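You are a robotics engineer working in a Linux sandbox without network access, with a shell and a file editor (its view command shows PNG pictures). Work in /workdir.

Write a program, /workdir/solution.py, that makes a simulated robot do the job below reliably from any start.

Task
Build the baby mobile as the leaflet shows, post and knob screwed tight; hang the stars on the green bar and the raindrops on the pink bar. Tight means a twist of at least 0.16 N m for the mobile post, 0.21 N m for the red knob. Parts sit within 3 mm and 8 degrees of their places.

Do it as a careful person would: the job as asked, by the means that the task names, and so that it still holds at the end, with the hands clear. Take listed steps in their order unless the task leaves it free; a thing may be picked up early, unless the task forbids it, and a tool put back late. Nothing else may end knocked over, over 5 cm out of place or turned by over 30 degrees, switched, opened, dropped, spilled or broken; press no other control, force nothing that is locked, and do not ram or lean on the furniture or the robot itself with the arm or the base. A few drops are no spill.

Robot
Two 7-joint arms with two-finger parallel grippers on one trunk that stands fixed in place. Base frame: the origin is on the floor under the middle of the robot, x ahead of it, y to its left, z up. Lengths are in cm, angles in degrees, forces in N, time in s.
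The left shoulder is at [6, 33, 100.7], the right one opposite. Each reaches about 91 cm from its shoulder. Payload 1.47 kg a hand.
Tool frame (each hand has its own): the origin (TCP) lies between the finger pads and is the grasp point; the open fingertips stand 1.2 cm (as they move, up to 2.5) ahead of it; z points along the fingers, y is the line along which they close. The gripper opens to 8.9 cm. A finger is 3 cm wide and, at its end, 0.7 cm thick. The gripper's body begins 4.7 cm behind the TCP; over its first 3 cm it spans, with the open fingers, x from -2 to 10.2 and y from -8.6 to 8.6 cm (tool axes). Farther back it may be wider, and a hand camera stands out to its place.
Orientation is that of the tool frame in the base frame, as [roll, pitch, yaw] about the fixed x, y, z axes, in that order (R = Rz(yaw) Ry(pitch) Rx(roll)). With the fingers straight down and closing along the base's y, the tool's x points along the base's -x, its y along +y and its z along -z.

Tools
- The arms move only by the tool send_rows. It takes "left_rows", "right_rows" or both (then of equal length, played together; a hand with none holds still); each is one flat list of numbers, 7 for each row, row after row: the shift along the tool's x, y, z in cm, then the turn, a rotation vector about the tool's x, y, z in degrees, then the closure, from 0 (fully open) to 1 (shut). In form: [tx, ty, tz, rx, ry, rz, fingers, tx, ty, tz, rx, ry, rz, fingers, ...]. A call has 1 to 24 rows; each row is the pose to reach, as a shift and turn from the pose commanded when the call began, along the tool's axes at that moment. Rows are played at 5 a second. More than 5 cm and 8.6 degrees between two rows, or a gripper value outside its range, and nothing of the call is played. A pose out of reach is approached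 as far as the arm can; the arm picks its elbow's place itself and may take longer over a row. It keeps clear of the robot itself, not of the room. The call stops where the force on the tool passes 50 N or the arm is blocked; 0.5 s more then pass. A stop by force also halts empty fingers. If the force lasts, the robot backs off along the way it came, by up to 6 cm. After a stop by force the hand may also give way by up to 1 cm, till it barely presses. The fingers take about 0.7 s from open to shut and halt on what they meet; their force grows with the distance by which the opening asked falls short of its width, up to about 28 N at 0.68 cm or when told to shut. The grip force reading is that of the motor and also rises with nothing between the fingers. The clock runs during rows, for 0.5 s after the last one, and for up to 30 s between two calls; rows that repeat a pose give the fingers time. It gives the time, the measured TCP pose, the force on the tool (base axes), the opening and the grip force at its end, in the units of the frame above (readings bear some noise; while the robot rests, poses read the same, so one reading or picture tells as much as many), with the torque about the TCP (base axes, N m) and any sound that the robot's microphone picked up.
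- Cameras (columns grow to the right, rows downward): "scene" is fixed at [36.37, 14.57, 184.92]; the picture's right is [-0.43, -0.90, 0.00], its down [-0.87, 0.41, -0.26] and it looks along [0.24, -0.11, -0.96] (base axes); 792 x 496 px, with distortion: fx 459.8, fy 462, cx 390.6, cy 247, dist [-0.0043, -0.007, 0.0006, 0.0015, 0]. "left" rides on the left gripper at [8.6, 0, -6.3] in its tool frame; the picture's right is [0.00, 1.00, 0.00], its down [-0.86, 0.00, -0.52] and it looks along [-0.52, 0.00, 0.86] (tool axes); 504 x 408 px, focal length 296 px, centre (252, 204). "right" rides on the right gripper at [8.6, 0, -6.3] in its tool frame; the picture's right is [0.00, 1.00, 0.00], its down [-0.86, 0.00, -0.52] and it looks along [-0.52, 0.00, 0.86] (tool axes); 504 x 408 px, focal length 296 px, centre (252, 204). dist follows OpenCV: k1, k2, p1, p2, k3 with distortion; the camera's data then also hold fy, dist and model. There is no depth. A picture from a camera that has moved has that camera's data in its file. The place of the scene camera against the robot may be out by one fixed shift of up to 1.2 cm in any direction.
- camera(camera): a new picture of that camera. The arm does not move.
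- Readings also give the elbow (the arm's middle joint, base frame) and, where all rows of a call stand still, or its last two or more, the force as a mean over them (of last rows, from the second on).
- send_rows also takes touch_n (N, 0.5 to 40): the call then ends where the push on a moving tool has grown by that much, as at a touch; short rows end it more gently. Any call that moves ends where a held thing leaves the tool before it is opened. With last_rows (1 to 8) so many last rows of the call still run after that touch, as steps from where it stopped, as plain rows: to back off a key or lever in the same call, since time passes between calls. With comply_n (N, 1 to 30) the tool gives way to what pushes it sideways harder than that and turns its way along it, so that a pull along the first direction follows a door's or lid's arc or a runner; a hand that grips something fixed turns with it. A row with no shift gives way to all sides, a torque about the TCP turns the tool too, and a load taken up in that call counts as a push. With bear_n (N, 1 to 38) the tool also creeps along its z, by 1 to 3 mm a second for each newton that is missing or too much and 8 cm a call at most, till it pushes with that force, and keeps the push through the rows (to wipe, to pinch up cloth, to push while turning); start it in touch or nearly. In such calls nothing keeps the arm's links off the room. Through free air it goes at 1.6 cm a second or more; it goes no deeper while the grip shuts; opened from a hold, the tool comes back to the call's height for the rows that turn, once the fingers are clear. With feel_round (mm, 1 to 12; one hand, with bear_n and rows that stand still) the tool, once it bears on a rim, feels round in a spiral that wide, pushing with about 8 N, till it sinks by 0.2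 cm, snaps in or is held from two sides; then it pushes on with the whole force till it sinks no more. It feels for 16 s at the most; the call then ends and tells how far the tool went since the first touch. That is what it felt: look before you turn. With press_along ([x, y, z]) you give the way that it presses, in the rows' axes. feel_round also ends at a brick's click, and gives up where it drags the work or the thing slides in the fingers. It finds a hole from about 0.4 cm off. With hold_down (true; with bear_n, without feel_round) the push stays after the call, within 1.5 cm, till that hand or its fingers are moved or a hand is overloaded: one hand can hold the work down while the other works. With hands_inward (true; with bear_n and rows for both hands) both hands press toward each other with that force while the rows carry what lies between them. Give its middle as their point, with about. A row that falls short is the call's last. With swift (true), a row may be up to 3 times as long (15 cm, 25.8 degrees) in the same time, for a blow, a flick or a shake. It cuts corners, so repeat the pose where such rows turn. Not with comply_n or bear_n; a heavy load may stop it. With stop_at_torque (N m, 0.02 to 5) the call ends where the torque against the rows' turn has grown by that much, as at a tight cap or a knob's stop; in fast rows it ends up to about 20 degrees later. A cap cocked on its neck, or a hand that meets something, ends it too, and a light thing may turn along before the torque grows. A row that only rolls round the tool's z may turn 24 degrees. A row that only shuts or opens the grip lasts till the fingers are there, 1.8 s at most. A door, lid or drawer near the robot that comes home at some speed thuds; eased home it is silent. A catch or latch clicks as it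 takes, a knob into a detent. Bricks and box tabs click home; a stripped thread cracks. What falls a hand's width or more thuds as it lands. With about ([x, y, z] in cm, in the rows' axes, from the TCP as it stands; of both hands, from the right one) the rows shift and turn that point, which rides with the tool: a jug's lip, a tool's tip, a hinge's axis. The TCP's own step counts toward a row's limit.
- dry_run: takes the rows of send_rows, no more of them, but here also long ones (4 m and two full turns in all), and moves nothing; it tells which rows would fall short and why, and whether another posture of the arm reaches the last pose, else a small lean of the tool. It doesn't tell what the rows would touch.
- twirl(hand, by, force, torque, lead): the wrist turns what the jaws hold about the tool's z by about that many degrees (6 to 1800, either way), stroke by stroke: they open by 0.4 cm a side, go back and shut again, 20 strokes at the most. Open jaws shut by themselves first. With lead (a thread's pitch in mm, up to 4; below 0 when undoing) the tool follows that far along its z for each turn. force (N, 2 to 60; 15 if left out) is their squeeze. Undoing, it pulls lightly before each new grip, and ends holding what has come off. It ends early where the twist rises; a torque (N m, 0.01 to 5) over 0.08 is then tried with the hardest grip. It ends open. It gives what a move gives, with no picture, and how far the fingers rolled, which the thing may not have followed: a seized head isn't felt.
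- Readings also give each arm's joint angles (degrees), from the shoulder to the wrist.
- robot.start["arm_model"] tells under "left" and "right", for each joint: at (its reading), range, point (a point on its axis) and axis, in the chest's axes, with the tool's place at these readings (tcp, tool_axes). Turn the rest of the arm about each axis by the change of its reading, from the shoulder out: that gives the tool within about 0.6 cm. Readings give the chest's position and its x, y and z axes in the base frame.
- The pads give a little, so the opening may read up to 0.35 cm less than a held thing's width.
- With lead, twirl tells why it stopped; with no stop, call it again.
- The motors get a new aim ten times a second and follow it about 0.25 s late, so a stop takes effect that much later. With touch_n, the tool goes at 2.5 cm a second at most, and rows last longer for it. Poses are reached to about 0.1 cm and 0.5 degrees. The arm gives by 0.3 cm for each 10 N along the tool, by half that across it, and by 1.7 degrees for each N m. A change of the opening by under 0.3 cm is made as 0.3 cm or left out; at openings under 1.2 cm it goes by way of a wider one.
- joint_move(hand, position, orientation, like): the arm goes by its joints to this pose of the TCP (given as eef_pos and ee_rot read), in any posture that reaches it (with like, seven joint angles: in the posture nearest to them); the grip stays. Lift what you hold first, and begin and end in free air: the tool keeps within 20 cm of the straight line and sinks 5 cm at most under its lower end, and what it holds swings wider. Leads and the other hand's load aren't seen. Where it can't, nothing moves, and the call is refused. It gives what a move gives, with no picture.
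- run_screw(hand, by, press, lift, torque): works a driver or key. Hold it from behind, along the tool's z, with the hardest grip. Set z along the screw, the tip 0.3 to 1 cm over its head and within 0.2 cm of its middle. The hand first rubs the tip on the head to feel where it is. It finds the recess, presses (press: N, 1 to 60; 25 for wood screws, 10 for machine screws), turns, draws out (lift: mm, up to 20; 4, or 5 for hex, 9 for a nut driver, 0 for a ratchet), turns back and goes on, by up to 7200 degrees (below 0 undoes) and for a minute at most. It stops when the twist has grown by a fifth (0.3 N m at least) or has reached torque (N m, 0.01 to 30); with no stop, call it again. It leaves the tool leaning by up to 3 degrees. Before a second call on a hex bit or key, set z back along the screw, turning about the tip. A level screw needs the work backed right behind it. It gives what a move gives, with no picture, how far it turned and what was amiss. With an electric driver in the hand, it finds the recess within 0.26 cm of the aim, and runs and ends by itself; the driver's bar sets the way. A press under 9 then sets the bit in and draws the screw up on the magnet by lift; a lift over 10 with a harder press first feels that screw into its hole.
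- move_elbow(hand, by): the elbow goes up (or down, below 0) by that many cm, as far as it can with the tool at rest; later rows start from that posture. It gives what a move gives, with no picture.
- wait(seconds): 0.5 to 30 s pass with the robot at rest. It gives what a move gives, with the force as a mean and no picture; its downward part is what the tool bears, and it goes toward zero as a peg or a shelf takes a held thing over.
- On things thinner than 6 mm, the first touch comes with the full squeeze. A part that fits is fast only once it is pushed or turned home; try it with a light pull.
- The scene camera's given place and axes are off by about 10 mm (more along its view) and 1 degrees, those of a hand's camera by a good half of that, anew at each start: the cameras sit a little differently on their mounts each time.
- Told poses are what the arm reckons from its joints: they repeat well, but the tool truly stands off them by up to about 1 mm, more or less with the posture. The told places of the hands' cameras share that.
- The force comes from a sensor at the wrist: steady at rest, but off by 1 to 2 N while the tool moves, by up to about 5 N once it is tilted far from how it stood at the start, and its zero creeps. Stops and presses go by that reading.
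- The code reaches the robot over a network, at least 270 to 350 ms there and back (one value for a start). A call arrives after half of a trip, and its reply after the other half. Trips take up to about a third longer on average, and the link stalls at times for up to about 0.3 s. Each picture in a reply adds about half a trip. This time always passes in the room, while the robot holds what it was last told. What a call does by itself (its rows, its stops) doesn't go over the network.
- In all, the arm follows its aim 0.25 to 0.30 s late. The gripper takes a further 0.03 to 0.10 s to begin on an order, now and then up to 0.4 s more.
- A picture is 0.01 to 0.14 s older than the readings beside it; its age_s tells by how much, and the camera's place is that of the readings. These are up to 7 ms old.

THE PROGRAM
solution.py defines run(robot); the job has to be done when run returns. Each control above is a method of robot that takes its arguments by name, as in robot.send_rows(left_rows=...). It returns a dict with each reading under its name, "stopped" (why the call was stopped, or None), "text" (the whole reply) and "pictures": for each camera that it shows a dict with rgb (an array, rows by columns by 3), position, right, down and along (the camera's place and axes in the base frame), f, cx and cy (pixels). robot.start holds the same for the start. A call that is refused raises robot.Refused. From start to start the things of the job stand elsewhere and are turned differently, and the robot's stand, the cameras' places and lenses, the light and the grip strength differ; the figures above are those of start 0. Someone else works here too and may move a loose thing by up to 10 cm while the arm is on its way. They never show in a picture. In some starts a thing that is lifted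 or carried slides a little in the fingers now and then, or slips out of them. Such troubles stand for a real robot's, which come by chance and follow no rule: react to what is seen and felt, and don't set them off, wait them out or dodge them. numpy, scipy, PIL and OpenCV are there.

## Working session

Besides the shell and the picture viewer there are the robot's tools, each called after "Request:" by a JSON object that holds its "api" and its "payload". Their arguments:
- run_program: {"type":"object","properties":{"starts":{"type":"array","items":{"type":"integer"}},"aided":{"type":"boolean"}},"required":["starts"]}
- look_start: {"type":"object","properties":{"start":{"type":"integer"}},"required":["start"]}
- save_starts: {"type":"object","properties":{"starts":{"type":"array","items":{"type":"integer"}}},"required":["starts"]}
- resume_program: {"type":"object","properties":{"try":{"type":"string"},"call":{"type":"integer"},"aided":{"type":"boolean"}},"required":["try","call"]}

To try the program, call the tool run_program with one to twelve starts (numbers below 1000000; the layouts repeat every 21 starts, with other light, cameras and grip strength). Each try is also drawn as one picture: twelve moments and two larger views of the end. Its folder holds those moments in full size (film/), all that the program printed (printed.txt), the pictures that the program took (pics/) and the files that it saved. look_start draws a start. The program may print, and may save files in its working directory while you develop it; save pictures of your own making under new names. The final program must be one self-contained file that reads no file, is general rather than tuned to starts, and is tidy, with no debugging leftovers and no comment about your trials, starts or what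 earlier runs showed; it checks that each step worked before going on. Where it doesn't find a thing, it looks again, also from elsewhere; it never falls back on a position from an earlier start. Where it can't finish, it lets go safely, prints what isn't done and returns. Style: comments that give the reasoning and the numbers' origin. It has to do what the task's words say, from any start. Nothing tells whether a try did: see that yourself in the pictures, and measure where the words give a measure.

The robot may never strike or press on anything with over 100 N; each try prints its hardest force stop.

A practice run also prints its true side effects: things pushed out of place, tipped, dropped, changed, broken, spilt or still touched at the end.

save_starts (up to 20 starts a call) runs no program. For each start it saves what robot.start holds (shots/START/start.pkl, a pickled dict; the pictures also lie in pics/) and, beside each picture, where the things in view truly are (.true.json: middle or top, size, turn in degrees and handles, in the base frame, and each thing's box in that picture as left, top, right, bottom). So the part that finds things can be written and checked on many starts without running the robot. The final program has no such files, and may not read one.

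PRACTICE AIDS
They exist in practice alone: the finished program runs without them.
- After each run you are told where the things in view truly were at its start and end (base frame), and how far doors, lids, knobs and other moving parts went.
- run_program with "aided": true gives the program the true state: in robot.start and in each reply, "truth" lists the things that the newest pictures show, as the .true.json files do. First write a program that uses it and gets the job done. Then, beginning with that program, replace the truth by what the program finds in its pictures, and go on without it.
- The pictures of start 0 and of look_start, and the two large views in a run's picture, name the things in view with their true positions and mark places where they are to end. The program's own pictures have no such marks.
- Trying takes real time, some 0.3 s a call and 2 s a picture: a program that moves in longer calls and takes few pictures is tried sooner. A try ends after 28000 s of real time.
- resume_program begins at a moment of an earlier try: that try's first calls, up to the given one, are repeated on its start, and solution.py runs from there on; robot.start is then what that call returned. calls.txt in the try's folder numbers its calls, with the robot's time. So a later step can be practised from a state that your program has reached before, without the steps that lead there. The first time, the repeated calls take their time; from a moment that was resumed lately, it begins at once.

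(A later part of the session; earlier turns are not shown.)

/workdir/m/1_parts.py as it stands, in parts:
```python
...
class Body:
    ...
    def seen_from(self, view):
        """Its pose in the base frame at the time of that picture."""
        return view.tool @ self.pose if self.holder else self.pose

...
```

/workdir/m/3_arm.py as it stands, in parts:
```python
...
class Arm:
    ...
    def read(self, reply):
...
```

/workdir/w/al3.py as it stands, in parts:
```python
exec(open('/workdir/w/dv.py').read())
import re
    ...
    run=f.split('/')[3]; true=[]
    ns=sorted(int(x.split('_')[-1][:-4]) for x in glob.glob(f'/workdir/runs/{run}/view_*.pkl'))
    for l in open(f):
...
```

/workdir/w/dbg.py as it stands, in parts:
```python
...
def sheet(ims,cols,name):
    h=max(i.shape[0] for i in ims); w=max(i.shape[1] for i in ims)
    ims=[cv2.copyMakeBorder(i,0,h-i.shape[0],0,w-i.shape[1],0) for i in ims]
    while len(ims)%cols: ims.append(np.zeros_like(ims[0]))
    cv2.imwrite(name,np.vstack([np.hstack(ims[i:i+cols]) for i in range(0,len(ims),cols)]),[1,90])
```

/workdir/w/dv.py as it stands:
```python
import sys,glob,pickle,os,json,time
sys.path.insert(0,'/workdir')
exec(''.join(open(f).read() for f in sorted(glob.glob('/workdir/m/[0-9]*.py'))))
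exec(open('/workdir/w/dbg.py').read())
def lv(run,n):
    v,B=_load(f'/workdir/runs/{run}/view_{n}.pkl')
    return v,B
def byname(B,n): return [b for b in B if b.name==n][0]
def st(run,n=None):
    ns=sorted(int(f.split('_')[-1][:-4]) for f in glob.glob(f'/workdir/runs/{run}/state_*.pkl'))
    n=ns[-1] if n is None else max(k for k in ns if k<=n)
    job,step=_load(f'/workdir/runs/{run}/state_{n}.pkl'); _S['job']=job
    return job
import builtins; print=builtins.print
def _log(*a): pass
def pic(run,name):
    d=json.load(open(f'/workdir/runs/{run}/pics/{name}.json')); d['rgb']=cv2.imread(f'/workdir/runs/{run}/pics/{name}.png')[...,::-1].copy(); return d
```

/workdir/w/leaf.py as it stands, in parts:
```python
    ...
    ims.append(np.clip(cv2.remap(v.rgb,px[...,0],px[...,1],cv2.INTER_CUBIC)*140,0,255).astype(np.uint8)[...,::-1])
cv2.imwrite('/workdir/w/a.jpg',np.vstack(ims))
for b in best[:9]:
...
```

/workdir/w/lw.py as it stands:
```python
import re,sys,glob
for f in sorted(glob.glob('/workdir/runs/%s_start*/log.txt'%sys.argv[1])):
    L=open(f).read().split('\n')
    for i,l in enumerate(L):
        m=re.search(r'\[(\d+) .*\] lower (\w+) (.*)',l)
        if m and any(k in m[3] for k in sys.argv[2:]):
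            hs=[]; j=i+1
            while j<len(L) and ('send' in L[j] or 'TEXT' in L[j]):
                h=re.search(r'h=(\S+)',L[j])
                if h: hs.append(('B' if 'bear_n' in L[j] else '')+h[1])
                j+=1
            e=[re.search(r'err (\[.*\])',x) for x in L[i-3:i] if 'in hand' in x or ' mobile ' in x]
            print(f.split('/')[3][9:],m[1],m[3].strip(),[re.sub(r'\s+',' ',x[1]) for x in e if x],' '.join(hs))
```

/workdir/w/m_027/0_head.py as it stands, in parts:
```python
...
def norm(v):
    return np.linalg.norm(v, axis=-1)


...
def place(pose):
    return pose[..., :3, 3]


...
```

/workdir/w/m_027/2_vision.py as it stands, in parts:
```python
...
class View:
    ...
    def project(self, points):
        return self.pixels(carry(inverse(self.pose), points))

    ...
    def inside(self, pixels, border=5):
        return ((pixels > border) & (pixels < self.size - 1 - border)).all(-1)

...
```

```bash
cd /workdir; python w/lw.py 028 post knob | cut -c1-330; echo; python w/lw.py 028 drum green pink | cut -c1-260; python w/along.py 028 | cut -c1-100
```

```text
100 158 post  0.90 ['[0.04 0.01 0.06]', '[-0.02 -0.02 -0.1 ]'] 0.49 B0.42
100 412 knob  0.80 ['[-0.01 -0.02 -0.11]', '[ 0.01 0.05 -0.03]'] 0.68 B0.60
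101 127 post  0.90 ['[-0.02 0.05 0.07]', '[ 0. 0.04 -0.03]'] 1.39 1.38 1.38 0.50 B0.42
101 479 knob  0.80 ['[-0.07 -0.04 0.14]', '[ 0.01 -0.02 0.02]'] 1.33 1.32 1.31 1.30 1.29 1.30 1.30 1.32 1.33 1.30 1.32 1.30 1.30 1.30 1.31 1.30 1.28 1.30 1.30 1.30 1.31 1.29 1.31 1.30 1.30 1.31 1.31 1.29 1.31 1.31 1.30 1.30 1.29 1.31 1.30 1.31 1.32 1.30 1.29 1.30 1.28 1.29 1.30 1.29 1.31
101 704 knob  0.80 ['[-0.06 -0.13 0.02]', '[ 0.03 -0.05 0.02]'] 1.23 1.21 1.23 1.24 1.24 1.22 1.24 1.23 1.23 1.24 1.22 1.22 1.22 1.21 1.21 1.24 1.22 1.22 1.22 1.22 1.19 1.20 1.23 1.21 1.23 1.21 1.20 1.20 1.21 1.23 1.20 1.19 1.20 1.20 1.21 1.20 1.20 1.20 1.18 1.20 1.19 1.20 1.18 1.18 1.19
101 917 knob  0.80 ['[-0.06 -0.1 -0. ]', '[ 0.03 -0.04 0.01]'] 1.22 1.23 1.22 1.25 1.23 1.22 1.20 1.22 1.22 1.19 1.19 1.20 1.20 1.20 1.20 1.19 1.21 1.18 1.19 1.20 1.20 1.21 1.19 1.20 1.20 1.19 1.18 1.21 1.20 1.17 1.18 1.20 1.20 1.20 1.18 1.18 1.20 1.19 1.18 1.20 1.18 1.20 1.19 1.19 1.19
101 1131 knob  0.80 ['[-0.08 -0.16 0.11]', '[ 0.02 -0.04 0.03]'] 1.23 1.22 1.23 1.24 1.22 1.23 1.23 1.22 1.22 1.21 1.23 1.22 1.21 1.21 1.21 1.22 1.21 1.21 1.21 1.21 1.22 1.23 1.22 1.22 1.21 1.21 1.21 1.21 1.21 1.21 1.21 1.21 1.22 1.22 1.20 1.22 1.20 1.20 1.20 1.21 1.21 1.20 1.18 1.20 1.19
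101 1356 knob  0.80 ['[-0.05 -0.15 0.03]', '[ 0.03 -0.03 0.02]'] 1.22 1.20 1.22 1.23 1.21 1.20 1.20 1.22 1.21 1.20 1.22 1.23 1.20 1.19 1.20 1.18 1.20 1.20 1.20 1.19 1.20 1.21 1.20 1.19 1.21 1.20 1.19 1.20 1.18 1.19 1.19 1.20 1.18 1.17 1.17 1.18 1.18 1.19 1.18 1.17 1.20 1.21 1.18 1.18 1.20
101 1571 knob  0.80 ['[-0.08 -0.14 0.09]', '[ 0.03 -0.04 0.03]'] 1.26 1.24 1.24 1.23 1.23 1.23 1.23 1.26 1.23 1.25 1.23 1.25 1.22 1.23 1.23 1.22 1.23 1.24 1.25 1.25 1.24 1.22 1.23 1.24 1.24 1.22 1.21 1.24 1.22 1.24 1.23 1.22 1.24 1.23 1.24 1.21 1.22 1.22 1.21 1.22 1.21 1.22 1.23 1.21 1.20
101 1786 knob  0.80 ['[-0.06 -0.12 0.02]', '[ 0.02 -0.04 0.02]'] 1.22 1.22 1.21 1.22 1.22 1.24 1.20 1.19 1.20 1.20 1.23 1.21 1.21 1.20 1.22 1.21 1.20 1.22 1.22 1.22 1.22 1.20 1.22 1.20 1.21 1.21 1.22 1.20 1.20 1.22 1.22 1.20 1.20 1.21 1.21 1.23 1.21 1.21 1.21 1.20 1.20 1.21 1.20 1.20 1.21
101 2010 knob  0.80 ['[-0.05 -0.29 -0.04]', '[ 0.02 -0.04 0.02]'] 1.16 1.17 1.18 1.20 1.16 1.19 1.20 1.17 1.19 1.19 1.18 1.19 1.16 1.16 1.20 1.17 1.22 1.17 1.17 1.20 1.18 1.20 1.19 1.16 1.20 1.19 1.17 1.18 1.15 1.19 1.18 1.18 1.19 1.14 1.18 1.20 1.13 1.19 1.16 1.17 1.20 1.14 1.20 1.18 1.17
85 103 post  0.90 ['[ 0.01 -0.09 -0.03]', '[ 0.03 0.04 -0.02]'] 0.47 B0.42
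85 421 knob  0.80 ['[-0.08 -0.21 -0.08]', '[-0. 0.03 0.06]'] 1.07 1.04 0.59 B0.54
87 148 post  0.90 ['[ 0.01 -0.04 -0.02]', '[ 0.02 -0.07 -0.04]'] 1.30 1.31 1.30 1.28 1.29 1.29 1.29 1.29 1.28 1.30 1.30 1.25 1.27 1.26 1.26 1.26 0.46 B0.26
87 538 knob  0.80 ['[-0.05 -0.02 -0.02]', '[ 0.02 -0. 0.03]'] 0.69 B0.65
90 152 post  0.90 ['[ 0.02 -0.06 -0.02]', '[ 0.06 0.02 -0.07]'] 0.47 B0.42
90 420 knob  0.80 ['[ 0.04 -0.04 -0.06]', '[ 0.02 -0.03 0. ]'] 0.68 B0.62
92 330 post  0.90 ['[-0.04 -0.03 0.01]', '[0.03 0.04 0. ]'] 0.55 B0.43
92 666 knob  0.80 ['[ 0.01 -0.04 -0.03]', '[ 0.1 -0.14 0.05]'] 0.72 B0.68
93 152 post  0.90 ['[-0.03 0.04 0.01]', '[-0.06 -0.01 -0.13]'] 0.43 B0.35
93 391 knob  0.80 ['[ 0.02 0.01 -0.08]', '[-0.02 -0.03 -0.07]'] 1.11 0.66 B0.60
94 169 post  0.90 ['[-0.08 0.09 -0.03]', '[-0.1 -0.02 -0.08]'] 0.49 B0.44
94 420 knob  0.80 ['[-0.04 0.06 -0.25]', '[ 0.06 0.04 -0.06]'] 0.54 B0.48
97 234 post  0.90 ['[-0. -0.09 -0.02]', '[ 0.03 -0.11 0.03]'] 1.37 0.49 B0.42
97 466 knob  0.80 ['[ 0.03 -0.05 -0. ]', '[ 0.02 -0.06 0.05]'] 0.72 B0.67
99 169 post  0.90 ['[-0.06 -0. 0.03]', '[-0.13 -0.11 -0.03]'] 1.34 1.36 1.34 1.36 1.34 1.38 0.49 B0.41
99 426 knob  0.80 ['[-0.05 -0.11 0.01]', '[-0.05 -0.07 -0.01]'] 0.70 B0.65

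100 311 drum ['[-0.07 0.06 0.04]', '[-0.09 0.07 -0.05]'] -0.05
100 345 green bar ['[-0.06 0.05 0.07]', '[-0.06 0.07 -0.13]'] 0.01
100 377 pink bar ['[-0.01 -0.02 -0. ]', '[ 0.01 0.04 -0.07]'] 0.75 -0.04
101 279 drum ['[0.01 0.03 0. ]', '[0.02 0.08 0. ]'] -0.08
101 313 green bar ['[-0.07 0.07 -0.17]', '[ 0.02 0.03 -0.08]'] -0.11
101 345 pink bar ['[0.09 0.09 0.18]', '[ 0.01 -0.02 -0.05]'] 1.73 1.72 2.12 0.91 0.10
85 285 drum ['[ 0.1 -0.05 -0.03]', '[-0.05 0. -0.07]'] 2.32 1.65 1.18 1.03 0.06
85 327 green bar ['[-0.01 -0.01 0.02]', '[-0.02 0.01 -0.07]'] 0.00
85 360 pink bar ['[-0. 0.01 0.11]', '[ 0.01 0.04 -0.04]'] 0.88 0.79 0.10
87 352 drum ['[-0.21 -0.09 -0.18]', '[-0.05 -0.07 -0.05]'] 5.62 4.30 4.29 4.33 4.31 4.31 4.30 4.28 4.29 4.29
87 411 drum ['[-0.06 -0.08 -0. ]', '[-0. -0.01 0.02]'] -0.01
87 445 green bar ['[-0.06 -0. 0.02]', '[-0. -0.05 -0.1 ]'] 0.04
87 479 pink bar ['[-0.06 -0.08 0.06]', '[ 0.01 -0.01 -0.08]'] 0.89 0.08
90 290 drum ['[-0.07 0.01 -0.02]', '[-0.04 0.01 -0.09]'] -0.05
90 327 green bar ['[ 0. -0.06 -0.01]', '[-0.01 -0.06 -0.14]'] 0.02
90 360 pink bar ['[ 0. -0.03 0.03]', '[ 0.01 -0.04 -0.11]'] 0.81 -0.04
92 458 drum ['[-0.02 0.06 -0.01]', '[ 0.01 -0.03 0.01]'] 0.01
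92 522 green bar ['[-0.08 0.05 0.03]', '[ 0.03 -0.06 -0.07]'] 0.05
92 597 pink bar ['[-0.01 0.03 0.09]', '[ 0.07 -0.04 -0.02]'] 0.84 0.77 0.85 0.60 0.68 0.07
93 281 drum ['[ 0.05 0.05 -0.05]', '[-0.06 0.12 -0.1 ]'] -0.05
93 315 green bar ['[0.01 0.02 0.03]', '[-0.04 0.05 -0.18]'] -0.01
93 348 pink bar ['[-0.04 0.01 -0.02]', '[-0.07 -0.04 -0.14]'] 0.80 0.80 0.80 0.81 0.78 0.47
94 319 drum ['[ 0. 0.04 -0.03]', '[ 0.01 0.08 -0.09]'] -0.06
94 353 green bar ['[-0.08 0.01 -0.02]', '[ 0.04 0.08 -0.08]'] -0.08
94 385 pink bar ['[-0.02 0.08 -0.02]', '[ 0.06 0.09 -0.11]'] 0.77 -0.00
97 366 drum ['[ 0.02 0.03 -0.02]', '[ 0.02 -0.01 -0.01]'] -0.02
97 400 green bar ['[-0.02 -0.03 0.05]', '[ 0.02 -0.03 -0.03]'] 0.05
97 433 pink bar ['[ 0.03 -0.05 0.15]', '[ 0.06 0. -0.01]'] 0.11
99 329 drum ['[-0.03 -0.06 -0.05]', '[-0.04 -0.02 0.02]'] -0.07
99 363 green bar ['[-0.06 -0.05 0.1 ]', '[-0.06 -0.05 -0.14]'] 0.06
99 395 pink bar ['[ 0. -0.04 0.15]', '[-0.05 -0.07 -0.13]'] 0.07
100 star true along 0.14 seen 0.09 mobile err along -0.07 z -0.07 hand err along -0.26 tool pitch -6
100 star true along 0.26 seen -0.05 mobile err along -0.06 z -0.04 hand err along -0.21 tool pitch -
100 raindrop true along 0.10 seen 0.02 mobile err along -0.13 z -0.04 hand err along -0.24 tool pitc
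100 raindrop true along -0.02 seen -0.09 mobile err along -0.09 z -0.01 hand err along -0.18 tool pi
85 star true along 0.15 seen 0.04 mobile err along 0.04 z -0.14 hand err along 0.01 tool pitch -56.8
85 star true along 0.07 seen -0.10 mobile err along 0.08 z -0.13 hand err along 0.04 tool pitch -89.
85 raindrop true along 0.00 seen -0.13 mobile err along -0.01 z -0.16 hand err along -0.07 tool pitc
85 raindrop true along 0.07 seen 0.14 mobile err along 0.03 z -0.12 hand err along -0.03 tool pitch 
87 star true along 0.13 seen -0.06 mobile err along 0.02 z -0.25 hand err along -0.05 tool pitch -89
87 star true along -0.04 seen -0.10 mobile err along -0.13 z -0.26 hand err along -0.01 tool pitch -
87 raindrop true along 0.04 seen -0.17 mobile err along -0.05 z -0.22 hand err along -0.06 tool pitc
87 raindrop true along 0.04 seen -0.18 mobile err along -0.04 z -0.21 hand err along -0.05 tool pitc
87 star true along 0.23 seen 0.17 mobile err along -0.05 z -0.21 hand err along -0.05 tool pitch -75
87 star true along -0.26 seen 0.21 mobile err along -0.05 z -0.21 hand err along -0.05 tool pitch -7
87 raindrop true along -0.15 seen 0.18 mobile err along -0.04 z -0.21 hand err along -0.05 tool pitc
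87 raindrop true along 0.04 seen 0.08 mobile err along -0.04 z -0.21 hand err along -0.05 tool pitch
90 star true along 0.17 seen -0.05 mobile err along 0.02 z -0.03 hand err along -0.06 tool pitch -89
90 star true along 0.17 seen -0.19 mobile err along 0.11 z -0.03 hand err along -0.07 tool pitch -74
90 raindrop true along 0.26 seen 0.30 mobile err along 0.09 z 0.01 hand err along -0.10 tool pitch -
90 raindrop true along 0.26 seen 0.28 mobile err along 0.09 z 0.01 hand err along -0.10 tool pitch -
90 raindrop true along 0.16 seen 0.24 mobile err along 0.07 z -0.00 hand err along -0.04 tool pitch 
92 star true along 0.14 seen 0.03 mobile err along 0.08 z -0.14 hand err along -0.03 tool pitch -89.
92 star true along -0.01 seen -0.30 mobile err along -0.03 z -0.11 hand err along -0.01 tool pitch -
92 raindrop true along 0.26 seen 0.08 mobile err along 0.09 z -0.12 hand err along -0.12 tool pitch 
92 raindrop true along 0.13 seen 0.15 mobile err along -0.03 z -0.10 hand err along -0.03 tool pitch
93 star true along -0.13 seen -0.41 mobile err along 0.00 z -0.15 hand err along 0.04 tool pitch -75
93 star true along -0.13 seen -0.11 mobile err along 0.00 z -0.15 hand err along 0.04 tool pitch -75
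93 star true along -0.07 seen -0.36 mobile err along 0.02 z -0.15 hand err along 0.05 tool pitch -75
93 star true along -0.07 seen 0.01 mobile err along 0.02 z -0.15 hand err along 0.05 tool pitch -75.
93 raindrop true along 0.02 seen -0.07 mobile err along 0.06 z -0.11 hand err along -0.01 tool pitch
93 raindrop true along -0.18 seen -0.32 mobile err along -0.17 z -0.03 hand err along -0.01 tool pit
93 raindrop true along -0.18 seen -0.12 mobile err along -0.17 z -0.03 hand err along -0.01 tool pit
94 star true along -0.00 seen -0.11 mobile err along 0.01 z -0.11 hand err along 0.01 tool pitch -89
94 star true along -0.07 seen -0.06 mobile err along -0.02 z -0.10 hand err along -0.03 tool pitch -
94 raindrop true along -0.00 seen 0.08 mobile err along -0.00 z -0.07 hand err along 0.03 tool pitch
94 raindrop true along 0.10 seen -0.01 mobile err along 0.07 z -0.05 hand err along -0.03 tool pitch
97 star true along -0.02 seen -0.04 mobile err along -0.02 z -0.09 hand err along -0.03 tool pitch -
97 star true along 0.10 seen 0.05 mobile err along 0.08 z -0.06 hand err along -0.04 tool pitch -89.
97 raindrop true along 0.14 seen -0.03 mobile err along 0.13 z -0.02 hand err along -0.13 tool pitch
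97 raindrop true along 0.02 seen -0.07 mobile err along -0.03 z -0.06 hand err along -0.07 tool pitc
[ 0.04651575 -0.0245    ] [0.13057302 0.16416379] 0.4276351960010453
```

```bash
cd /workdir; W=220 w/L 028_start101 385 480; echo ...; W=220 w/L 028_start101 659 705; echo ...;  W=220 w/L 028_start101 884 918; echo ...; W=220 w/L 028_start101 1096 1132; echo ...; W=220 w/L 028_start101 2186 2230
```

```text
[386] set_down left 
[390] knob 0.87 n 40 [-0.31 -0.01 1.95] [-180. -12.5 -0.] held err [-0.16 0.28 -0.39] ty 14.0 tt 0
[390] in hand [-0.15 0. 1.8] [-180. -14.2 -0.] first [-0.1 -0.02 2.09] [-180. -13.4 0.] err [-0.12 0.17 -0.2] ty 14.0 tt 0
[392] send {touch_n: 3.0} stopped in row 13 (left hand): the force on the to [64.82 32.75 76.99] [180. -14.2 -59.8] F [-0.3 -0.1 0.4] T [0. -0.02 -0.01] h=-24.19
[396] knob 0.92 n 58 [65.05 32.37 75.39] [-0. 0. -59.9] err [-0.05 0.07 -0.01] ty 15.0 tt 0
[396] take left knob 
[400] knob 0.88 n 52 [65.08 32.35 75.39] [-0. 0. -60.5] err [-0.02 0.05 -0.01] ty 15.0 tt 0
[403] knob 0.93 n 109 [65.06 32.37 75.38] [-0. -0. -62.7] err [-0.04 0.07 -0.03] ty 15.0 tt 0
[409] grip left True 3.13/3.2 28.0 [65.07 32.38 77.46] [-179.9 -0.2 -2.4] F [-0.2 0.6 0.1]
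[414] knob 0.82 n 43 [-0.17 -0.02 2.22] [179.7 -0. 60.] held err [-0.21 0.04 -0.13] ty 14.0 tt 0
[414] in hand [-0.02 -0. 2.08] [179.8 -0.1 60.] first [-0. -0.02 2.1] [179.6 -0.2 60.] err [-0.05 0.01 0.01] ty 14.0 tt 0
[414] fetched left goal tool [61.72 5.68 101.48] [180. -0.2 -13.5] in hand [-0.02 -0. 2.08] [179.8 -0.1 60.]
[414] bring left 
[415] SOUND [heard: thud]
[415] TROUBLE the knob slipped out of the fingers < send < play < travel < go < bring < start_thread < screw
[417] === STEP 8 screw knob 0.21
[417] find knob
[428] knob 0.92 n 77 [64.81 14.22 75.73] [-3.9 -0.3 -1.] err [-0.09 0.02 0.32] ty -32.0 tt 180
[428] start_thread knob
[428] move_aside knob 
[428] take left knob 
[433] knob 0.91 n 53 [64.8 14.12 75.44] [-0. 0. -3.2] err [-0.1 -0.08 0.03] ty -32.0 tt 180
[437] knob 0.95 n 108 [64.82 14.2 75.49] [0. 0. -2.9] err [-0.08 0. 0.08] ty -32.0 tt 180
[443] grip left True 3.09/3.2 28.5 [65.19 15.34 77.17] [-179.4 -60. -108.5] F [-0.8 -0.1 0.]
[446] set_down left 
[449] knob 0.86 n 41 [-0.86 -0.01 1.87] [-124.3 12.5 -98.5] held err [-0. 0.03 -0.02] ty -30.0 tt 180
[449] in hand [-0.86 0. 1.88] [-120.9 13. -97.6] first [-0.73 -0.01 1.79] [-123.2 12.6 -98.3] err [-0.01 0.03 -0.02] ty -30.0 tt 180
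[451] send {touch_n: 3.0} stopped in row 12 (left hand): the force on the to [62.82 33.64 77.05] [179.9 -59.9 -105.] F [-0.9 -0.4 0.7] T [0.03 -0.11 0.09] h=-24.03
[455] knob 0.92 n 57 [62.51 32.44 75.42] [0. 0. -1.6] err [0.01 0.04 0.01] ty -30.0 tt 180
[455] take left knob 
[459] knob 0.91 n 51 [62.41 32.44 75.41] [-0. -0. -4.4] err [-0.09 0.04 0.01] ty -30.0 tt 180
[462] knob 0.95 n 111 [62.38 32.43 75.47] [-0. 0. -8.3] err [-0.12 0.03 0.06] ty -30.0 tt 180
[468] grip left True 3.16/3.2 27.9 [62.43 32.47 77.6] [-179.9 0.1 6.8] F [0.2 0.5 -0.3]
[473] knob 0.88 n 46 [-0.12 -0.01 1.99] [179.5 -1.7 15.] held err [-0.21 0.06 0.23] ty -30.0 tt 180
[473] in hand [-0.06 -0. 2.13] [-180. 0.1 15.] first [0.04 -0.01 1.89] [179.5 -1.6 15.] err [-0.15 0.06 0.09] ty -30.0 tt 180
[473] fetched left goal tool [61.77 5.67 101.53] [180. 0.1 -13.5] in hand [-0.06 -0. 2.13] [-180. 0.1 15.]
[473] bring left 
[479] knob 0.87 n 45 [-0.05 -0.01 1.94] [179. -3.5 15.] held err [-0.08 -0.03 0.34] ty 37.0 tt 180
[479] in hand [-0.06 -0. 2.13] [-180. 0.1 15.] first [0.04 -0.01 1.89] [179.5 -1.6 15.] err [-0.07 -0.04 0.14] ty 37.0 tt 180
[479] mobile [61.71 5.68 74.07] [0. 0. 151.4] err [0.01 -0.02 0.02] ty 132.0 tt 0
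[479] lower left knob 0.80
...
[659] send {touch_n: 2.5} stopped in row 7 (left hand): the force on the too [61.89 5.31 102.84] [-179.9 0.2 74.1] F [-0.1 0.5 0.2] T [-0.09 -0.02 -0.03] h=1.31
[660] TROUBLE the knob catches on the post < lower < start_thread < screw
[661] === STEP 8 screw knob 0.21
[661] find foot
[672] foot 0.84 n 942 [61.72 5.79 74.06] [-0.1 -0. 151.6] err [0.02 0.09 0.01] ty 132.0 tt 0
[672] start_thread knob
[672] move_aside knob 
[672] set_down left 
[675] knob 0.88 n 45 [-0.09 -0.01 2.04] [179.5 -1.5 15.] held err [-0.17 0.1 0.23] ty -58.0 tt 179
[675] in hand [-0.06 -0. 2.13] [-180. 0.1 15.] first [0.04 -0.01 1.89] [179.5 -1.6 15.] err [-0.14 0.08 0.13] ty -58.0 tt 179
[677] send {touch_n: 3.0} stopped in row 10 (left hand): the force on the to [60.03 32.48 77.68] [-179.8 0.3 -15.2] F [0. 0.8 0.] T [-0.15 -0.02 -0.02] h=-23.85
[681] knob 0.92 n 59 [59.93 32.5 75.43] [-0. 0. -31.7] err [-0.17 0.1 0.03] ty -59.0 tt 180
[681] take left knob 
[684] knob 0.91 n 52 [60. 32.51 75.41] [-0. -0. -33.1] err [-0.1 0.11 0.01] ty -59.0 tt 180
[687] knob 0.96 n 112 [59.98 32.51 75.45] [-0.1 -0. -35.1] err [-0.12 0.11 0.05] ty -59.0 tt 180
[693] grip left True 3.13/3.2 28.1 [59.95 32.53 77.35] [-179.9 0.4 -19.6] F [-0.3 0.7 -0.3]
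[698] knob 0.87 n 43 [0.07 -0.01 1.72] [179.5 -1.8 15.] held err [-0.19 0.13 0.2] ty -59.0 tt 180
[698] in hand [0.05 0. 1.9] [-179.9 0.4 15.] first [0.22 -0.01 1.62] [179.7 -1.2 15.] err [-0.22 0.13 0.03] ty -59.0 tt 180
[698] fetched left goal tool [61.69 5.8 101.3] [180. 0.4 -13.4] in hand [0.05 0. 1.9] [-179.9 0.4 15.]
[698] bring left 
[704] knob 0.86 n 42 [0.13 -0.01 1.65] [179.3 -2.4 15.] held err [-0.05 -0.05 0.26] ty 35.0 tt 180
[704] in hand [0.05 0. 1.9] [-179.9 0.4 15.] first [0.22 -0.01 1.62] [179.7 -1.2 15.] err [-0.06 -0.13 0.02] ty 35.0 tt 180
[704] mobile [61.73 5.65 74.07] [0. 0. 151.5] err [0.03 -0.05 0.02] ty 132.0 tt 0
[704] lower left knob 0.80
...
[884] TROUBLE the knob catches on the post < lower < start_thread < screw
[885] === STEP 8 screw knob 0.21
[885] start_thread knob
[885] move_aside knob 
[885] set_down left 
[888] knob 0.87 n 43 [0.07 -0.01 1.68] [179.5 -2. 15.] held err [-0.18 0.05 0.26] ty -57.0 tt 180
[888] in hand [0.05 0. 1.9] [-179.9 0.4 15.] first [0.22 -0.01 1.62] [179.7 -1.2 15.] err [-0.2 0.05 0.04] ty -57.0 tt 180
[890] send {touch_n: 3.0} stopped in row 10 (left hand): the force on the to [62.44 32.49 77.32] [179.8 0.6 -15.] F [-0.3 0.6 -0.2] T [-0.1 -0.07 -0.04] h=-23.98
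[894] knob 0.92 n 60 [62.48 32.49 75.43] [-0. 0. -32.2] err [-0.22 0.09 0.03] ty -57.0 tt 180
[894] take left knob 
[897] knob 0.91 n 54 [62.55 32.45 75.41] [-0. -0. -32.4] err [-0.15 0.05 0.01] ty -57.0 tt 180
[900] knob 0.96 n 114 [62.52 32.48 75.46] [-0.1 0. -33.5] err [-0.18 0.08 0.06] ty -57.0 tt 180
[906] grip left True 3.16/3.2 27.8 [62.48 32.5 77.37] [-179.8 -0.2 -18.7] F [-0.2 0.7 -0.5]
[911] knob 0.84 n 45 [-0. -0.01 1.72] [179.4 -1.9 15.] held err [-0.18 0.12 0.21] ty -57.0 tt 180
[911] in hand [0.04 0. 1.91] [179.9 -0.2 15.] first [0.17 -0.01 1.62] [179.6 -1.2 15.] err [-0.15 0.09 0.03] ty -57.0 tt 180
[911] fetched left goal tool [61.68 5.66 101.31] [180. -0.2 -13.5] in hand [0.04 0. 1.91] [179.9 -0.2 15.]
[911] bring left 
[917] knob 0.87 n 44 [0.05 -0.01 1.65] [179.3 -2.7 15.] held err [-0.06 -0.09 0.25] ty 35.0 tt 180
[917] in hand [0.04 0. 1.91] [179.9 -0.2 15.] first [0.17 -0.01 1.62] [179.6 -1.2 15.] err [-0.06 -0.1 -0.] ty 35.0 tt 180
[917] mobile [61.73 5.66 74.06] [0. 0. 151.4] err [0.03 -0.04 0.01] ty 132.0 tt 0
[917] lower left knob 0.80
...
[1097] send {touch_n: 2.5} stopped in row 9 (left hand): the force on the too [61.87 5.22 102.5] [179.9 -0.2 74.] F [-0.8 1. 0.2] T [-0.09 -0.08 -0.03] h=1.19
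[1098] TROUBLE the knob catches on the post < lower < start_thread < screw
[1099] === STEP 8 screw knob 0.21
[1099] start_thread knob
[1099] move_aside knob 
[1099] set_down left 
[1102] knob 0.88 n 43 [-0.01 -0.01 1.69] [179.4 -2.1 15.] held err [-0.13 0.06 0.21] ty -58.0 tt 180
[1102] in hand [0.04 0. 1.91] [179.9 -0.2 15.] first [0.17 -0.01 1.62] [179.6 -1.2 15.] err [-0.09 0.04 -0.] ty -58.0 tt 180
[1104] send {touch_n: 3.0} stopped in row 11 (left hand): the force on the to [62.49 32.48 77.32] [179.9 -0.1 -15.] F [-0.3 0.8 -0.3] T [-0.12 -0.07 -0.03] h=-23.99
[1108] knob 0.92 n 60 [62.48 32.5 75.43] [-0. 0. -29.3] err [-0.22 0.1 0.02] ty -58.0 tt 180
[1108] take left knob 
[1111] knob 0.90 n 51 [62.56 32.44 75.41] [-0. -0. -30.9] err [-0.14 0.04 0.] ty -58.0 tt 180
[1114] knob 0.92 n 108 [62.53 32.47 75.46] [-0.1 0. -32.6] err [-0.17 0.07 0.05] ty -58.0 tt 180
[1120] grip left True 3.13/3.2 28.2 [62.58 32.5 77.35] [179.6 0.1 -17.6] F [-0.3 0.8 -0.6]
[1125] knob 0.85 n 41 [-0.07 -0.01 1.71] [179.4 -2.3 15.1] held err [-0.14 0.14 0.21] ty -58.0 tt 180
[1125] in hand [-0.04 0. 1.9] [-180. 0.1 15.] first [0.1 -0.01 1.61] [179.6 -1.4 15.] err [-0.12 0.12 0.03] ty -58.0 tt 180
[1125] fetched left goal tool [61.77 5.65 101.3] [180. 0.1 -13.6] in hand [-0.04 0. 1.9] [-180. 0.1 15.]
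[1125] bring left 
[1131] knob 0.88 n 43 [-0.02 -0.01 1.65] [179.2 -2.7 15.1] held err [-0.09 -0.13 0.36] ty 34.0 tt 179
[1131] in hand [-0.04 0. 1.9] [-180. 0.1 15.] first [0.1 -0.01 1.61] [179.6 -1.4 15.] err [-0.08 -0.16 0.11] ty 34.0 tt 179
[1131] mobile [61.72 5.66 74.08] [0. 0. 151.5] err [0.02 -0.04 0.03] ty 132.0 tt 0
[1131] lower left knob 0.80
...
[2186] send {touch_n: 2.5} stopped in row 10 (left hand): the force on the to [61.87 5.17 102.14] [-179.7 -1.6 73.9] F [-1.3 0.9 -0.5] T [-0.15 -0.17 -0.07] h=1.17
[2187] TROUBLE the knob catches on the post < lower < start_thread < screw
[2188] === STEP 8 screw knob 0.21
[2188] start_thread knob
[2188] move_aside knob 
[2188] set_down left 
[2191] knob 0.89 n 40 [0.05 -0.02 0.95] [179. -4.1 15.1] held err [-0.21 0.11 0.23] ty -60.0 tt 176
[2191] in hand [-0.08 -0.01 1.22] [179.4 -2.5 15.1] first [0.18 -0.01 1.58] [179.6 -1.4 15.] err [-0.33 0.13 -0.04] ty -60.0 tt 176
[2193] send {touch_n: 3.0} stopped in row 13 (left hand): the force on the to [62.58 32.53 76.59] [-179.8 -2.7 -15.1] F [-1.3 0.7 -0.2] T [-0.11 -0.19 -0.06] h=-24.04
[2197] knob 0.92 n 59 [62.84 32.45 75.43] [-0. -0. -32.] err [-0.16 0.05 0.03] ty -60.0 tt 180
[2197] take left knob 
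[2201] knob 0.91 n 53 [62.9 32.46 75.42] [-0. -0. -32.6] err [-0.1 0.06 0.01] ty -60.0 tt 180
[2204] knob 0.96 n 112 [62.87 32.47 75.46] [-0.1 0. -32.5] err [-0.13 0.07 0.05] ty -60.0 tt 180
[2210] grip left True 3.13/3.2 28.5 [62.91 32.44 77.55] [179.8 -0.4 -17.6] F [-1.4 0.8 -1.]
[2215] knob 0.86 n 44 [-0.02 -0.01 1.91] [179.5 -1.7 15.] held err [-0.23 0.08 0.29] ty -61.0 tt 180
[2215] in hand [-0.06 -0. 2.09] [179.9 -0.4 15.] first [0.13 -0.01 1.81] [179.7 -1.3 15.] err [-0.26 0.09 0.1] ty -61.0 tt 180
[2215] fetched left goal tool [61.76 5.65 101.49] [180. -0.4 -13.5] in hand [-0.06 -0. 2.09] [179.9 -0.4 15.]
[2215] bring left 
[2221] knob False sup 0.43 n 23 [-2.44 -0.01 1.32] [179. -3.5 15.] held err [-0.75 -2.52 -2.] ty 29.0 tt 180
[2221] in hand [-0.06 -0. 2.09] [179.9 -0.4 15.] first [0.13 -0.01 1.81] [179.7 -1.3 15.] err [-0.07 -0.23 -2.76] ty 29.0 tt 180
[2221] TROUBLE the knob sits oddly in the fingers < bring < start_thread < screw
[2222] TEXT send_rows [left hand out of reach, approached as far as the arm can: row 4 (row 4: the arm is stretched; short by 0.5 cm and 0.0 degrees)]
[2222] give_up 
[2222] move_aside knob 
[2222] set_down left 
[2225] knob False sup 0.45 n 25 [-2.48 -0.03 1.16] [179.1 -2.8 15.1] held err [-2.51 0.71 -2.03] ty -60.0 tt 180
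[2225] in hand [-0.06 -0. 2.09] [179.9 -0.4 15.] first [0.13 -0.01 1.81] [179.7 -1.3 15.] err [-0.17 0.07 -2.94] ty -60.0 tt 180
Not done: screwing the knob tight, hanging the first star, hanging the second star, hanging the first raindrop, hanging the second raindrop, the last check.
[2227] END cpu 173
```

```bash
cd /workdir; cat w/dbg.py; cat > w/k1.py <<'E'
exec(open('/workdir/w/dv.py').read())
ims=[]
run='028_start101'
ns=sorted(int(x.split('_')[-1][:-4]) for x in glob.glob(f'/workdir/runs/{run}/view_*.pkl'))
for n in [x for x in ns if 395<x<475]:
    v,B=lv(run,n); k=byname(B,'knob')
    p=k.seen_from(v)[:3,3] if n not in range(417,429) else np.array([64.8,14.2,75.4])
    c=v.project(p[None])[0]
    if not v.inside(c[None])[0]: continue
    d=norm(p-place(v.pose)); r=int(296*2.6/d)
    im=cv2.getRectSubPix(v.rgb,(2*r,2*r),tuple(map(float,c)))
    im=cv2.resize(np.clip(im*130,0,255).astype(np.uint8)[...,::-1],(200,200),interpolation=cv2.INTER_CUBIC).copy()
    cv2.putText(im,f'{n} d{d:.0f}',(3,14),0,.5,(255,255,255),1); ims.append(im)
sheet(ims,6,'/workdir/w/a.jpg')
E
OMP_NUM_THREADS=1 python w/k1.py
```

```text
def truth_bodies(T):
    out=[]
    for t in T:
        n=t['name']; c=np.array(t['centre'],float); yaw=t['yaw']
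        if 'foot' in n: b=Body('foot',FOOT,shift([c[0],c[1],t['foot_top_z'][0]]))
        elif 'post' in n: b=Body('post',POST,shift(c)@turn(Z*yaw)@turn(Y*(93.5 if t['tilt']==94 else t['tilt']))@shift(-11.4*Z))
        elif 'drum' in n: b=Body('drum',DRUM,shift(c))
        elif 'knob' in n: b=Body('knob',KNOB,shift(c))
        elif 'green' in n: b=Body('green',GREEN,shift(c)@turn(Z*yaw))
        elif 'pink' in n: b=Body('pink',PINK,shift(c)@turn(Z*yaw))
        elif 'star' in n: b=Body('star',STAR,shift(c)@turn(Z*(yaw+90))@shift(X*2.4))
        elif 'rain' in n: b=Body('drop',RAINDROP,shift(c)@turn(Z*(yaw+90))@shift(X*2.97))
        elif 'leaf' in n: b=Body('leaflet',LEAFLET,shift([c[0],c[1],TABLE])@turn(Z*yaw)@shift(-Y*9.65))
        out.append(b)
    return out
def draw(view,bodies,others=(),s=2,search=True,crop=False):
    im=cv2.resize(np.clip(view.rgb*128,0,255).astype(np.uint8)[:,:,::-1],None,fx=s,fy=s,interpolation=cv2.INTER_CUBIC).copy()
    allp=[]
    for b in bodies:
        o=Outline(view,b,[x for x in (*bodies,*others) if x is not b])
        if not len(o.edges): continue
        l,px,n=o.projected(); l,n,off,m=o.search(0.15); sc=view.matrix[0,0]/l[:,2]; allp.append(px)
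        ag=m*ramp(np.abs(off)-0.04*sc,2,1)
        for p,a in zip(px,ag): cv2.circle(im,tuple(int(round(v*8)) for v in (p+.5)*s-.5),8,(255,255,0) if a>.5 else (255,0,255),-1,shift=3)
    if crop and allp:
        P=np.vstack(allp)*s; a=np.maximum(P.min(0)-25,0).astype(int); b=(P.max(0)+25).astype(int); im=im[a[1]:b[1],a[0]:b[0]]
    return im
def sheet(ims,cols,name):
    h=max(i.shape[0] for i in ims); w=max(i.shape[1] for i in ims)
    ims=[cv2.copyMakeBorder(i,0,h-i.shape[0],0,w-i.shape[1],0) for i in ims]
    while len(ims)%cols: ims.append(np.zeros_like(ims[0]))
    cv2.imwrite(name,np.vstack([np.hstack(ims[i:i+cols]) for i in range(0,len(ims),cols)]),[1,90])
```

View /workdir/w/a.jpg

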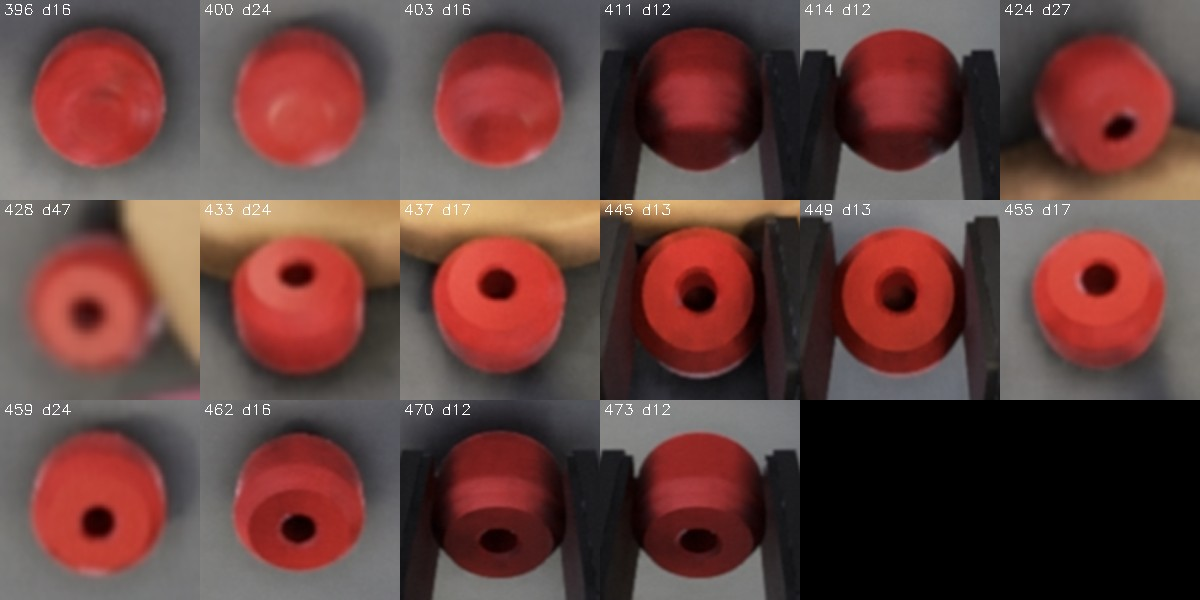

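```bash
cd /workdir; W=250 w/L 028_start99 560 662
```

```text
[560] send {bear_n: 5, stop_at_torque: 0.09} [61.96 6.77 101.23] [179.9 -0.2 -81.3] F [-0.5 0.9 4.5] T [0.05 0.14 0.05] 
[561] send {bear_n: 5, stop_at_torque: 0.09} stopped in row 3 (left hand): the torque grew by t [61.95 6.73 101.2] [-180. -0.2 -100.7] F [0.2 -0.2 0.1] T [-0.01 0.07 -0.11] 
[562] send {bear_n: 5} [61.96 6.73 101.2] [-179.9 -0.2 -103.9] F [-1.3 0.5 5.3] T [0. 0.13 0.19] 
[563] send {bear_n: 5} [61.97 6.75 101.17] [-179.6 -0.3 -107.8] F [-1.7 0.7 5.3] T [-0.02 0.11 0.18] 
[564] send {bear_n: 5} [61.97 6.75 101.14] [-179.6 -0.2 -111.9] F [-1.6 0.5 4.8] T [0. 0.13 0.1] 
[565] send {bear_n: 5} [61.97 6.73 101.12] [-179.6 -0.1 -116.3] F [-1.2 0.9 4.2] T [-0.01 0.12 0.06] 
[566] send {bear_n: 5} [61.98 6.73 101.1] [-179.9 -0.2 -120.] F [-1.2 0.2 3.5] T [-0.01 0.06 0.22] 
[567] send {bear_n: 5} [61.99 6.75 101.09] [-179.6 -0.3 -123.8] F [-1.9 0.7 5.5] T [-0.04 0.11 0.27] 
[568] send {bear_n: 5} [61.98 6.75 101.08] [-179.7 -0.2 -127.9] F [-1.1 0.3 4.2] T [-0.01 0.17 0.3] 
[580] foot 0.93 n 936 [61.93 6.72 74.07] [-0. 0.1 -33.6] err [-0.07 -0.08 0.02] ty -172.0 tt 0
[580] misfit knob [-0.01 -0. -0.19] [-0.3 0.6 -0.] err [-0.07 -0.08 -0.] ty 158.0 tt 0
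[580] === STEP 9 hang 
[580] choose star [58.97 -10.11 75.52] 0
[580] take right star 
[587] star 0.91 n 170 [61.15 -10.09 74.82] [0.1 -0.3 0.2] err [-0.11 0. 0.] ty -90.0 tt 90
[593] grip right True 3.55/3.6 28.2 [61.11 -10.07 76.81] [179.6 -0.3 0.2] F [0.1 -0.3 -0.3]
[598] star 0.83 n 92 [-0.13 0.03 2.12] [-178.6 -0.5 0.1] held err [-0.29 -0.03 -0.16] ty -89.0 tt 90
[598] in hand [0.03 0. 1.99] [180. 0. 0.] first [0.06 0.01 1.88] [-179.4 0.2 -0.6] err [-0.13 -0. -0.05] ty -89.0 tt 90
[598] fetched right goal tool [50.88 14.05 97.17] [180. -90. -33.6] in hand [0.03 0. 1.99] [180. 0. 0.]
[598] bring right 
[600] TEXT send_rows [right hand out of reach, approached as far as the arm can: row 7 (row 7: the arm would meet the other arm; short by 0.6 cm and 1.0 degrees)]
[600] TROUBLE the right arm did not arrive: out of reach < play < travel < go < bring < hang
[601] TEXT send_rows [right hand out of reach, approached as far as the arm can: row 4 (row 4: the arm is stretched; short by 0.7 cm and 0.0 degrees)]
[601] === STEP 9 hang 
[601] choose star [-2.33 -0. 1.99] 60
[603] star 0.81 n 89 [-0.16 0.03 2.16] [-179.2 -1.1 -0.3] held err [0.21 -0.03 -0.32] ty -150.0 tt 36
[603] in hand [0.03 0. 1.99] [180. 0. 0.] first [0.06 0.01 1.88] [-179.4 0.2 -0.6] err [0.13 -0.02 -0.11] ty -150.0 tt 36
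[603] fetched right goal tool [50.88 14.05 97.17] [180. -90. -33.6] in hand [0.03 0. 1.99] [180. 0. 0.]
[603] bring right 
[604] TEXT send_rows [right hand out of reach, approached as far as the arm can: row 1 (row 1: the arm would meet the other arm; short by 2.9 cm and 4.0 degrees)]
[604] TROUBLE the right arm did not arrive: out of reach < play < travel < go < bring < hang
[605] TEXT send_rows [right hand out of reach, approached as far as the arm can: row 2 (row 2: the arm is stretched; short by 0.5 cm and 0.0 degrees)]
[605] === STEP 9 hang 
[605] find foot
[618] foot 0.92 n 1024 [61.91 6.73 74.06] [-0. 0.1 -33.5] err [-0.09 -0.07 0.01] ty -172.0 tt 0
[618] choose star [-2.33 -0. 1.99] 60
[620] star 0.77 n 81 [-0.04 -0.01 2.02] [-179.4 0.3 -0.5] held err [-0.1 0.09 -0.11] ty -128.0 tt 90
[620] in hand [0.03 0. 1.99] [180. 0. 0.] first [0.06 0.01 1.88] [-179.4 0.2 -0.6] err [-0.04 0.06 -0.07] ty -128.0 tt 90
[620] fetched right goal tool [50.86 14.04 97.17] [180. -90. -33.5] in hand [0.03 0. 1.99] [180. 0. 0.]
[620] bring right 
[631] star False sup 0.50 n 48 [-0.14 0.04 2.03] [-179.3 2.4 -0.6] held err [0.19 0.13 -0.18] ty -124.0 tt 7
[631] in hand [0.03 0. 1.99] [180. 0. 0.] first [0.06 0.01 1.88] [-179.4 0.2 -0.6] err [0.12 0.25 -0.01] ty -124.0 tt 7
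[631] slow check_grip 9
[631] TROUBLE the star sits oddly in the fingers < bring < hang
[632] === STEP 9 hang 
[632] choose star [-2.33 -0. 1.99] 60
[634] star False sup 0.50 n 49 [-0.09 0.04 1.97] [179.8 2.5 0.4] held err [0.18 0.18 -0.19] ty -124.0 tt 7
[634] in hand [0.03 0. 1.99] [180. 0. 0.] first [0.06 0.01 1.88] [-179.4 0.2 -0.6] err [0.13 0.24 -0.07] ty -124.0 tt 7
[634] slow check_grip 8
[634] move_aside star 
[634] TROUBLE there is no place for the star < move_aside < fetch < hang
[635] === STEP 9 hang 
[635] choose star [-2.33 -0. 1.99] 60
[637] star 0.60 n 53 [-0.13 0.02 2.02] [-179.5 2.4 -0.4] held err [0.15 0.16 -0.16] ty -124.0 tt 8
[637] in hand [0.03 0. 1.99] [180. 0. 0.] first [0.06 0.01 1.88] [-179.4 0.2 -0.6] err [0.07 0.26 0.] ty -124.0 tt 8
[637] slow check_grip 10
[637] fetched right goal tool [50.86 14.04 97.17] [180. -90. -33.5] in hand [0.03 0. 1.99] [180. 0. 0.]
[637] bring right 
[643] star False sup 0.48 n 46 [-0.14 0.03 2.02] [-179.5 2.4 -0.5] held err [0.16 0.18 -0.23] ty -124.0 tt 8
[643] in hand [0.03 0. 1.99] [180. 0. 0.] first [0.06 0.01 1.88] [-179.4 0.2 -0.6] err [0.09 0.3 -0.06] ty -124.0 tt 8
[643] slow check_grip 10
[643] TROUBLE the star sits oddly in the fingers < bring < hang
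[644] === STEP 9 hang 
[644] find foot
[656] foot 0.92 n 1040 [61.91 6.72 74.1] [0. 0.1 -33.6] err [-0.09 -0.08 0.05] ty -172.0 tt 0
[656] choose star [-2.33 -0. 1.99] 60
[658] star False sup 0.54 n 49 [-0.02 -0.04 1.79] [-179.3 2.9 -1.1] held err [0.22 0.36 0.1] ty -119.0 tt 86
[658] in hand [0.03 0. 1.99] [180. 0. 0.] first [0.06 0.01 1.88] [-179.4 0.2 -0.6] err [0.27 0.33 0.01] ty -119.0 tt 86
[658] slow check_grip 8
[658] move_aside star 
[658] TROUBLE there is no place for the star < move_aside < fetch < hang
[659] === STEP 9 hang 
[659] choose star [-2.33 -0. 1.99] 60
[661] star False sup 0.55 n 47 [-0.02 -0.04 1.78] [-179.3 2.9 -1.] held err [0.23 0.36 0.11] ty -119.0 tt 86
[661] in hand [0.03 0. 1.99] [180. 0. 0.] first [0.06 0.01 1.88] [-179.4 0.2 -0.6] err [0.27 0.33 0.01] ty -119.0 tt 86
[661] move_aside star 
[661] TROUBLE there is no place for the star < move_aside < fetch < hang
[662] === STEP 9 hang 
[662] choose star [-2.33 -0. 1.99] 60
```

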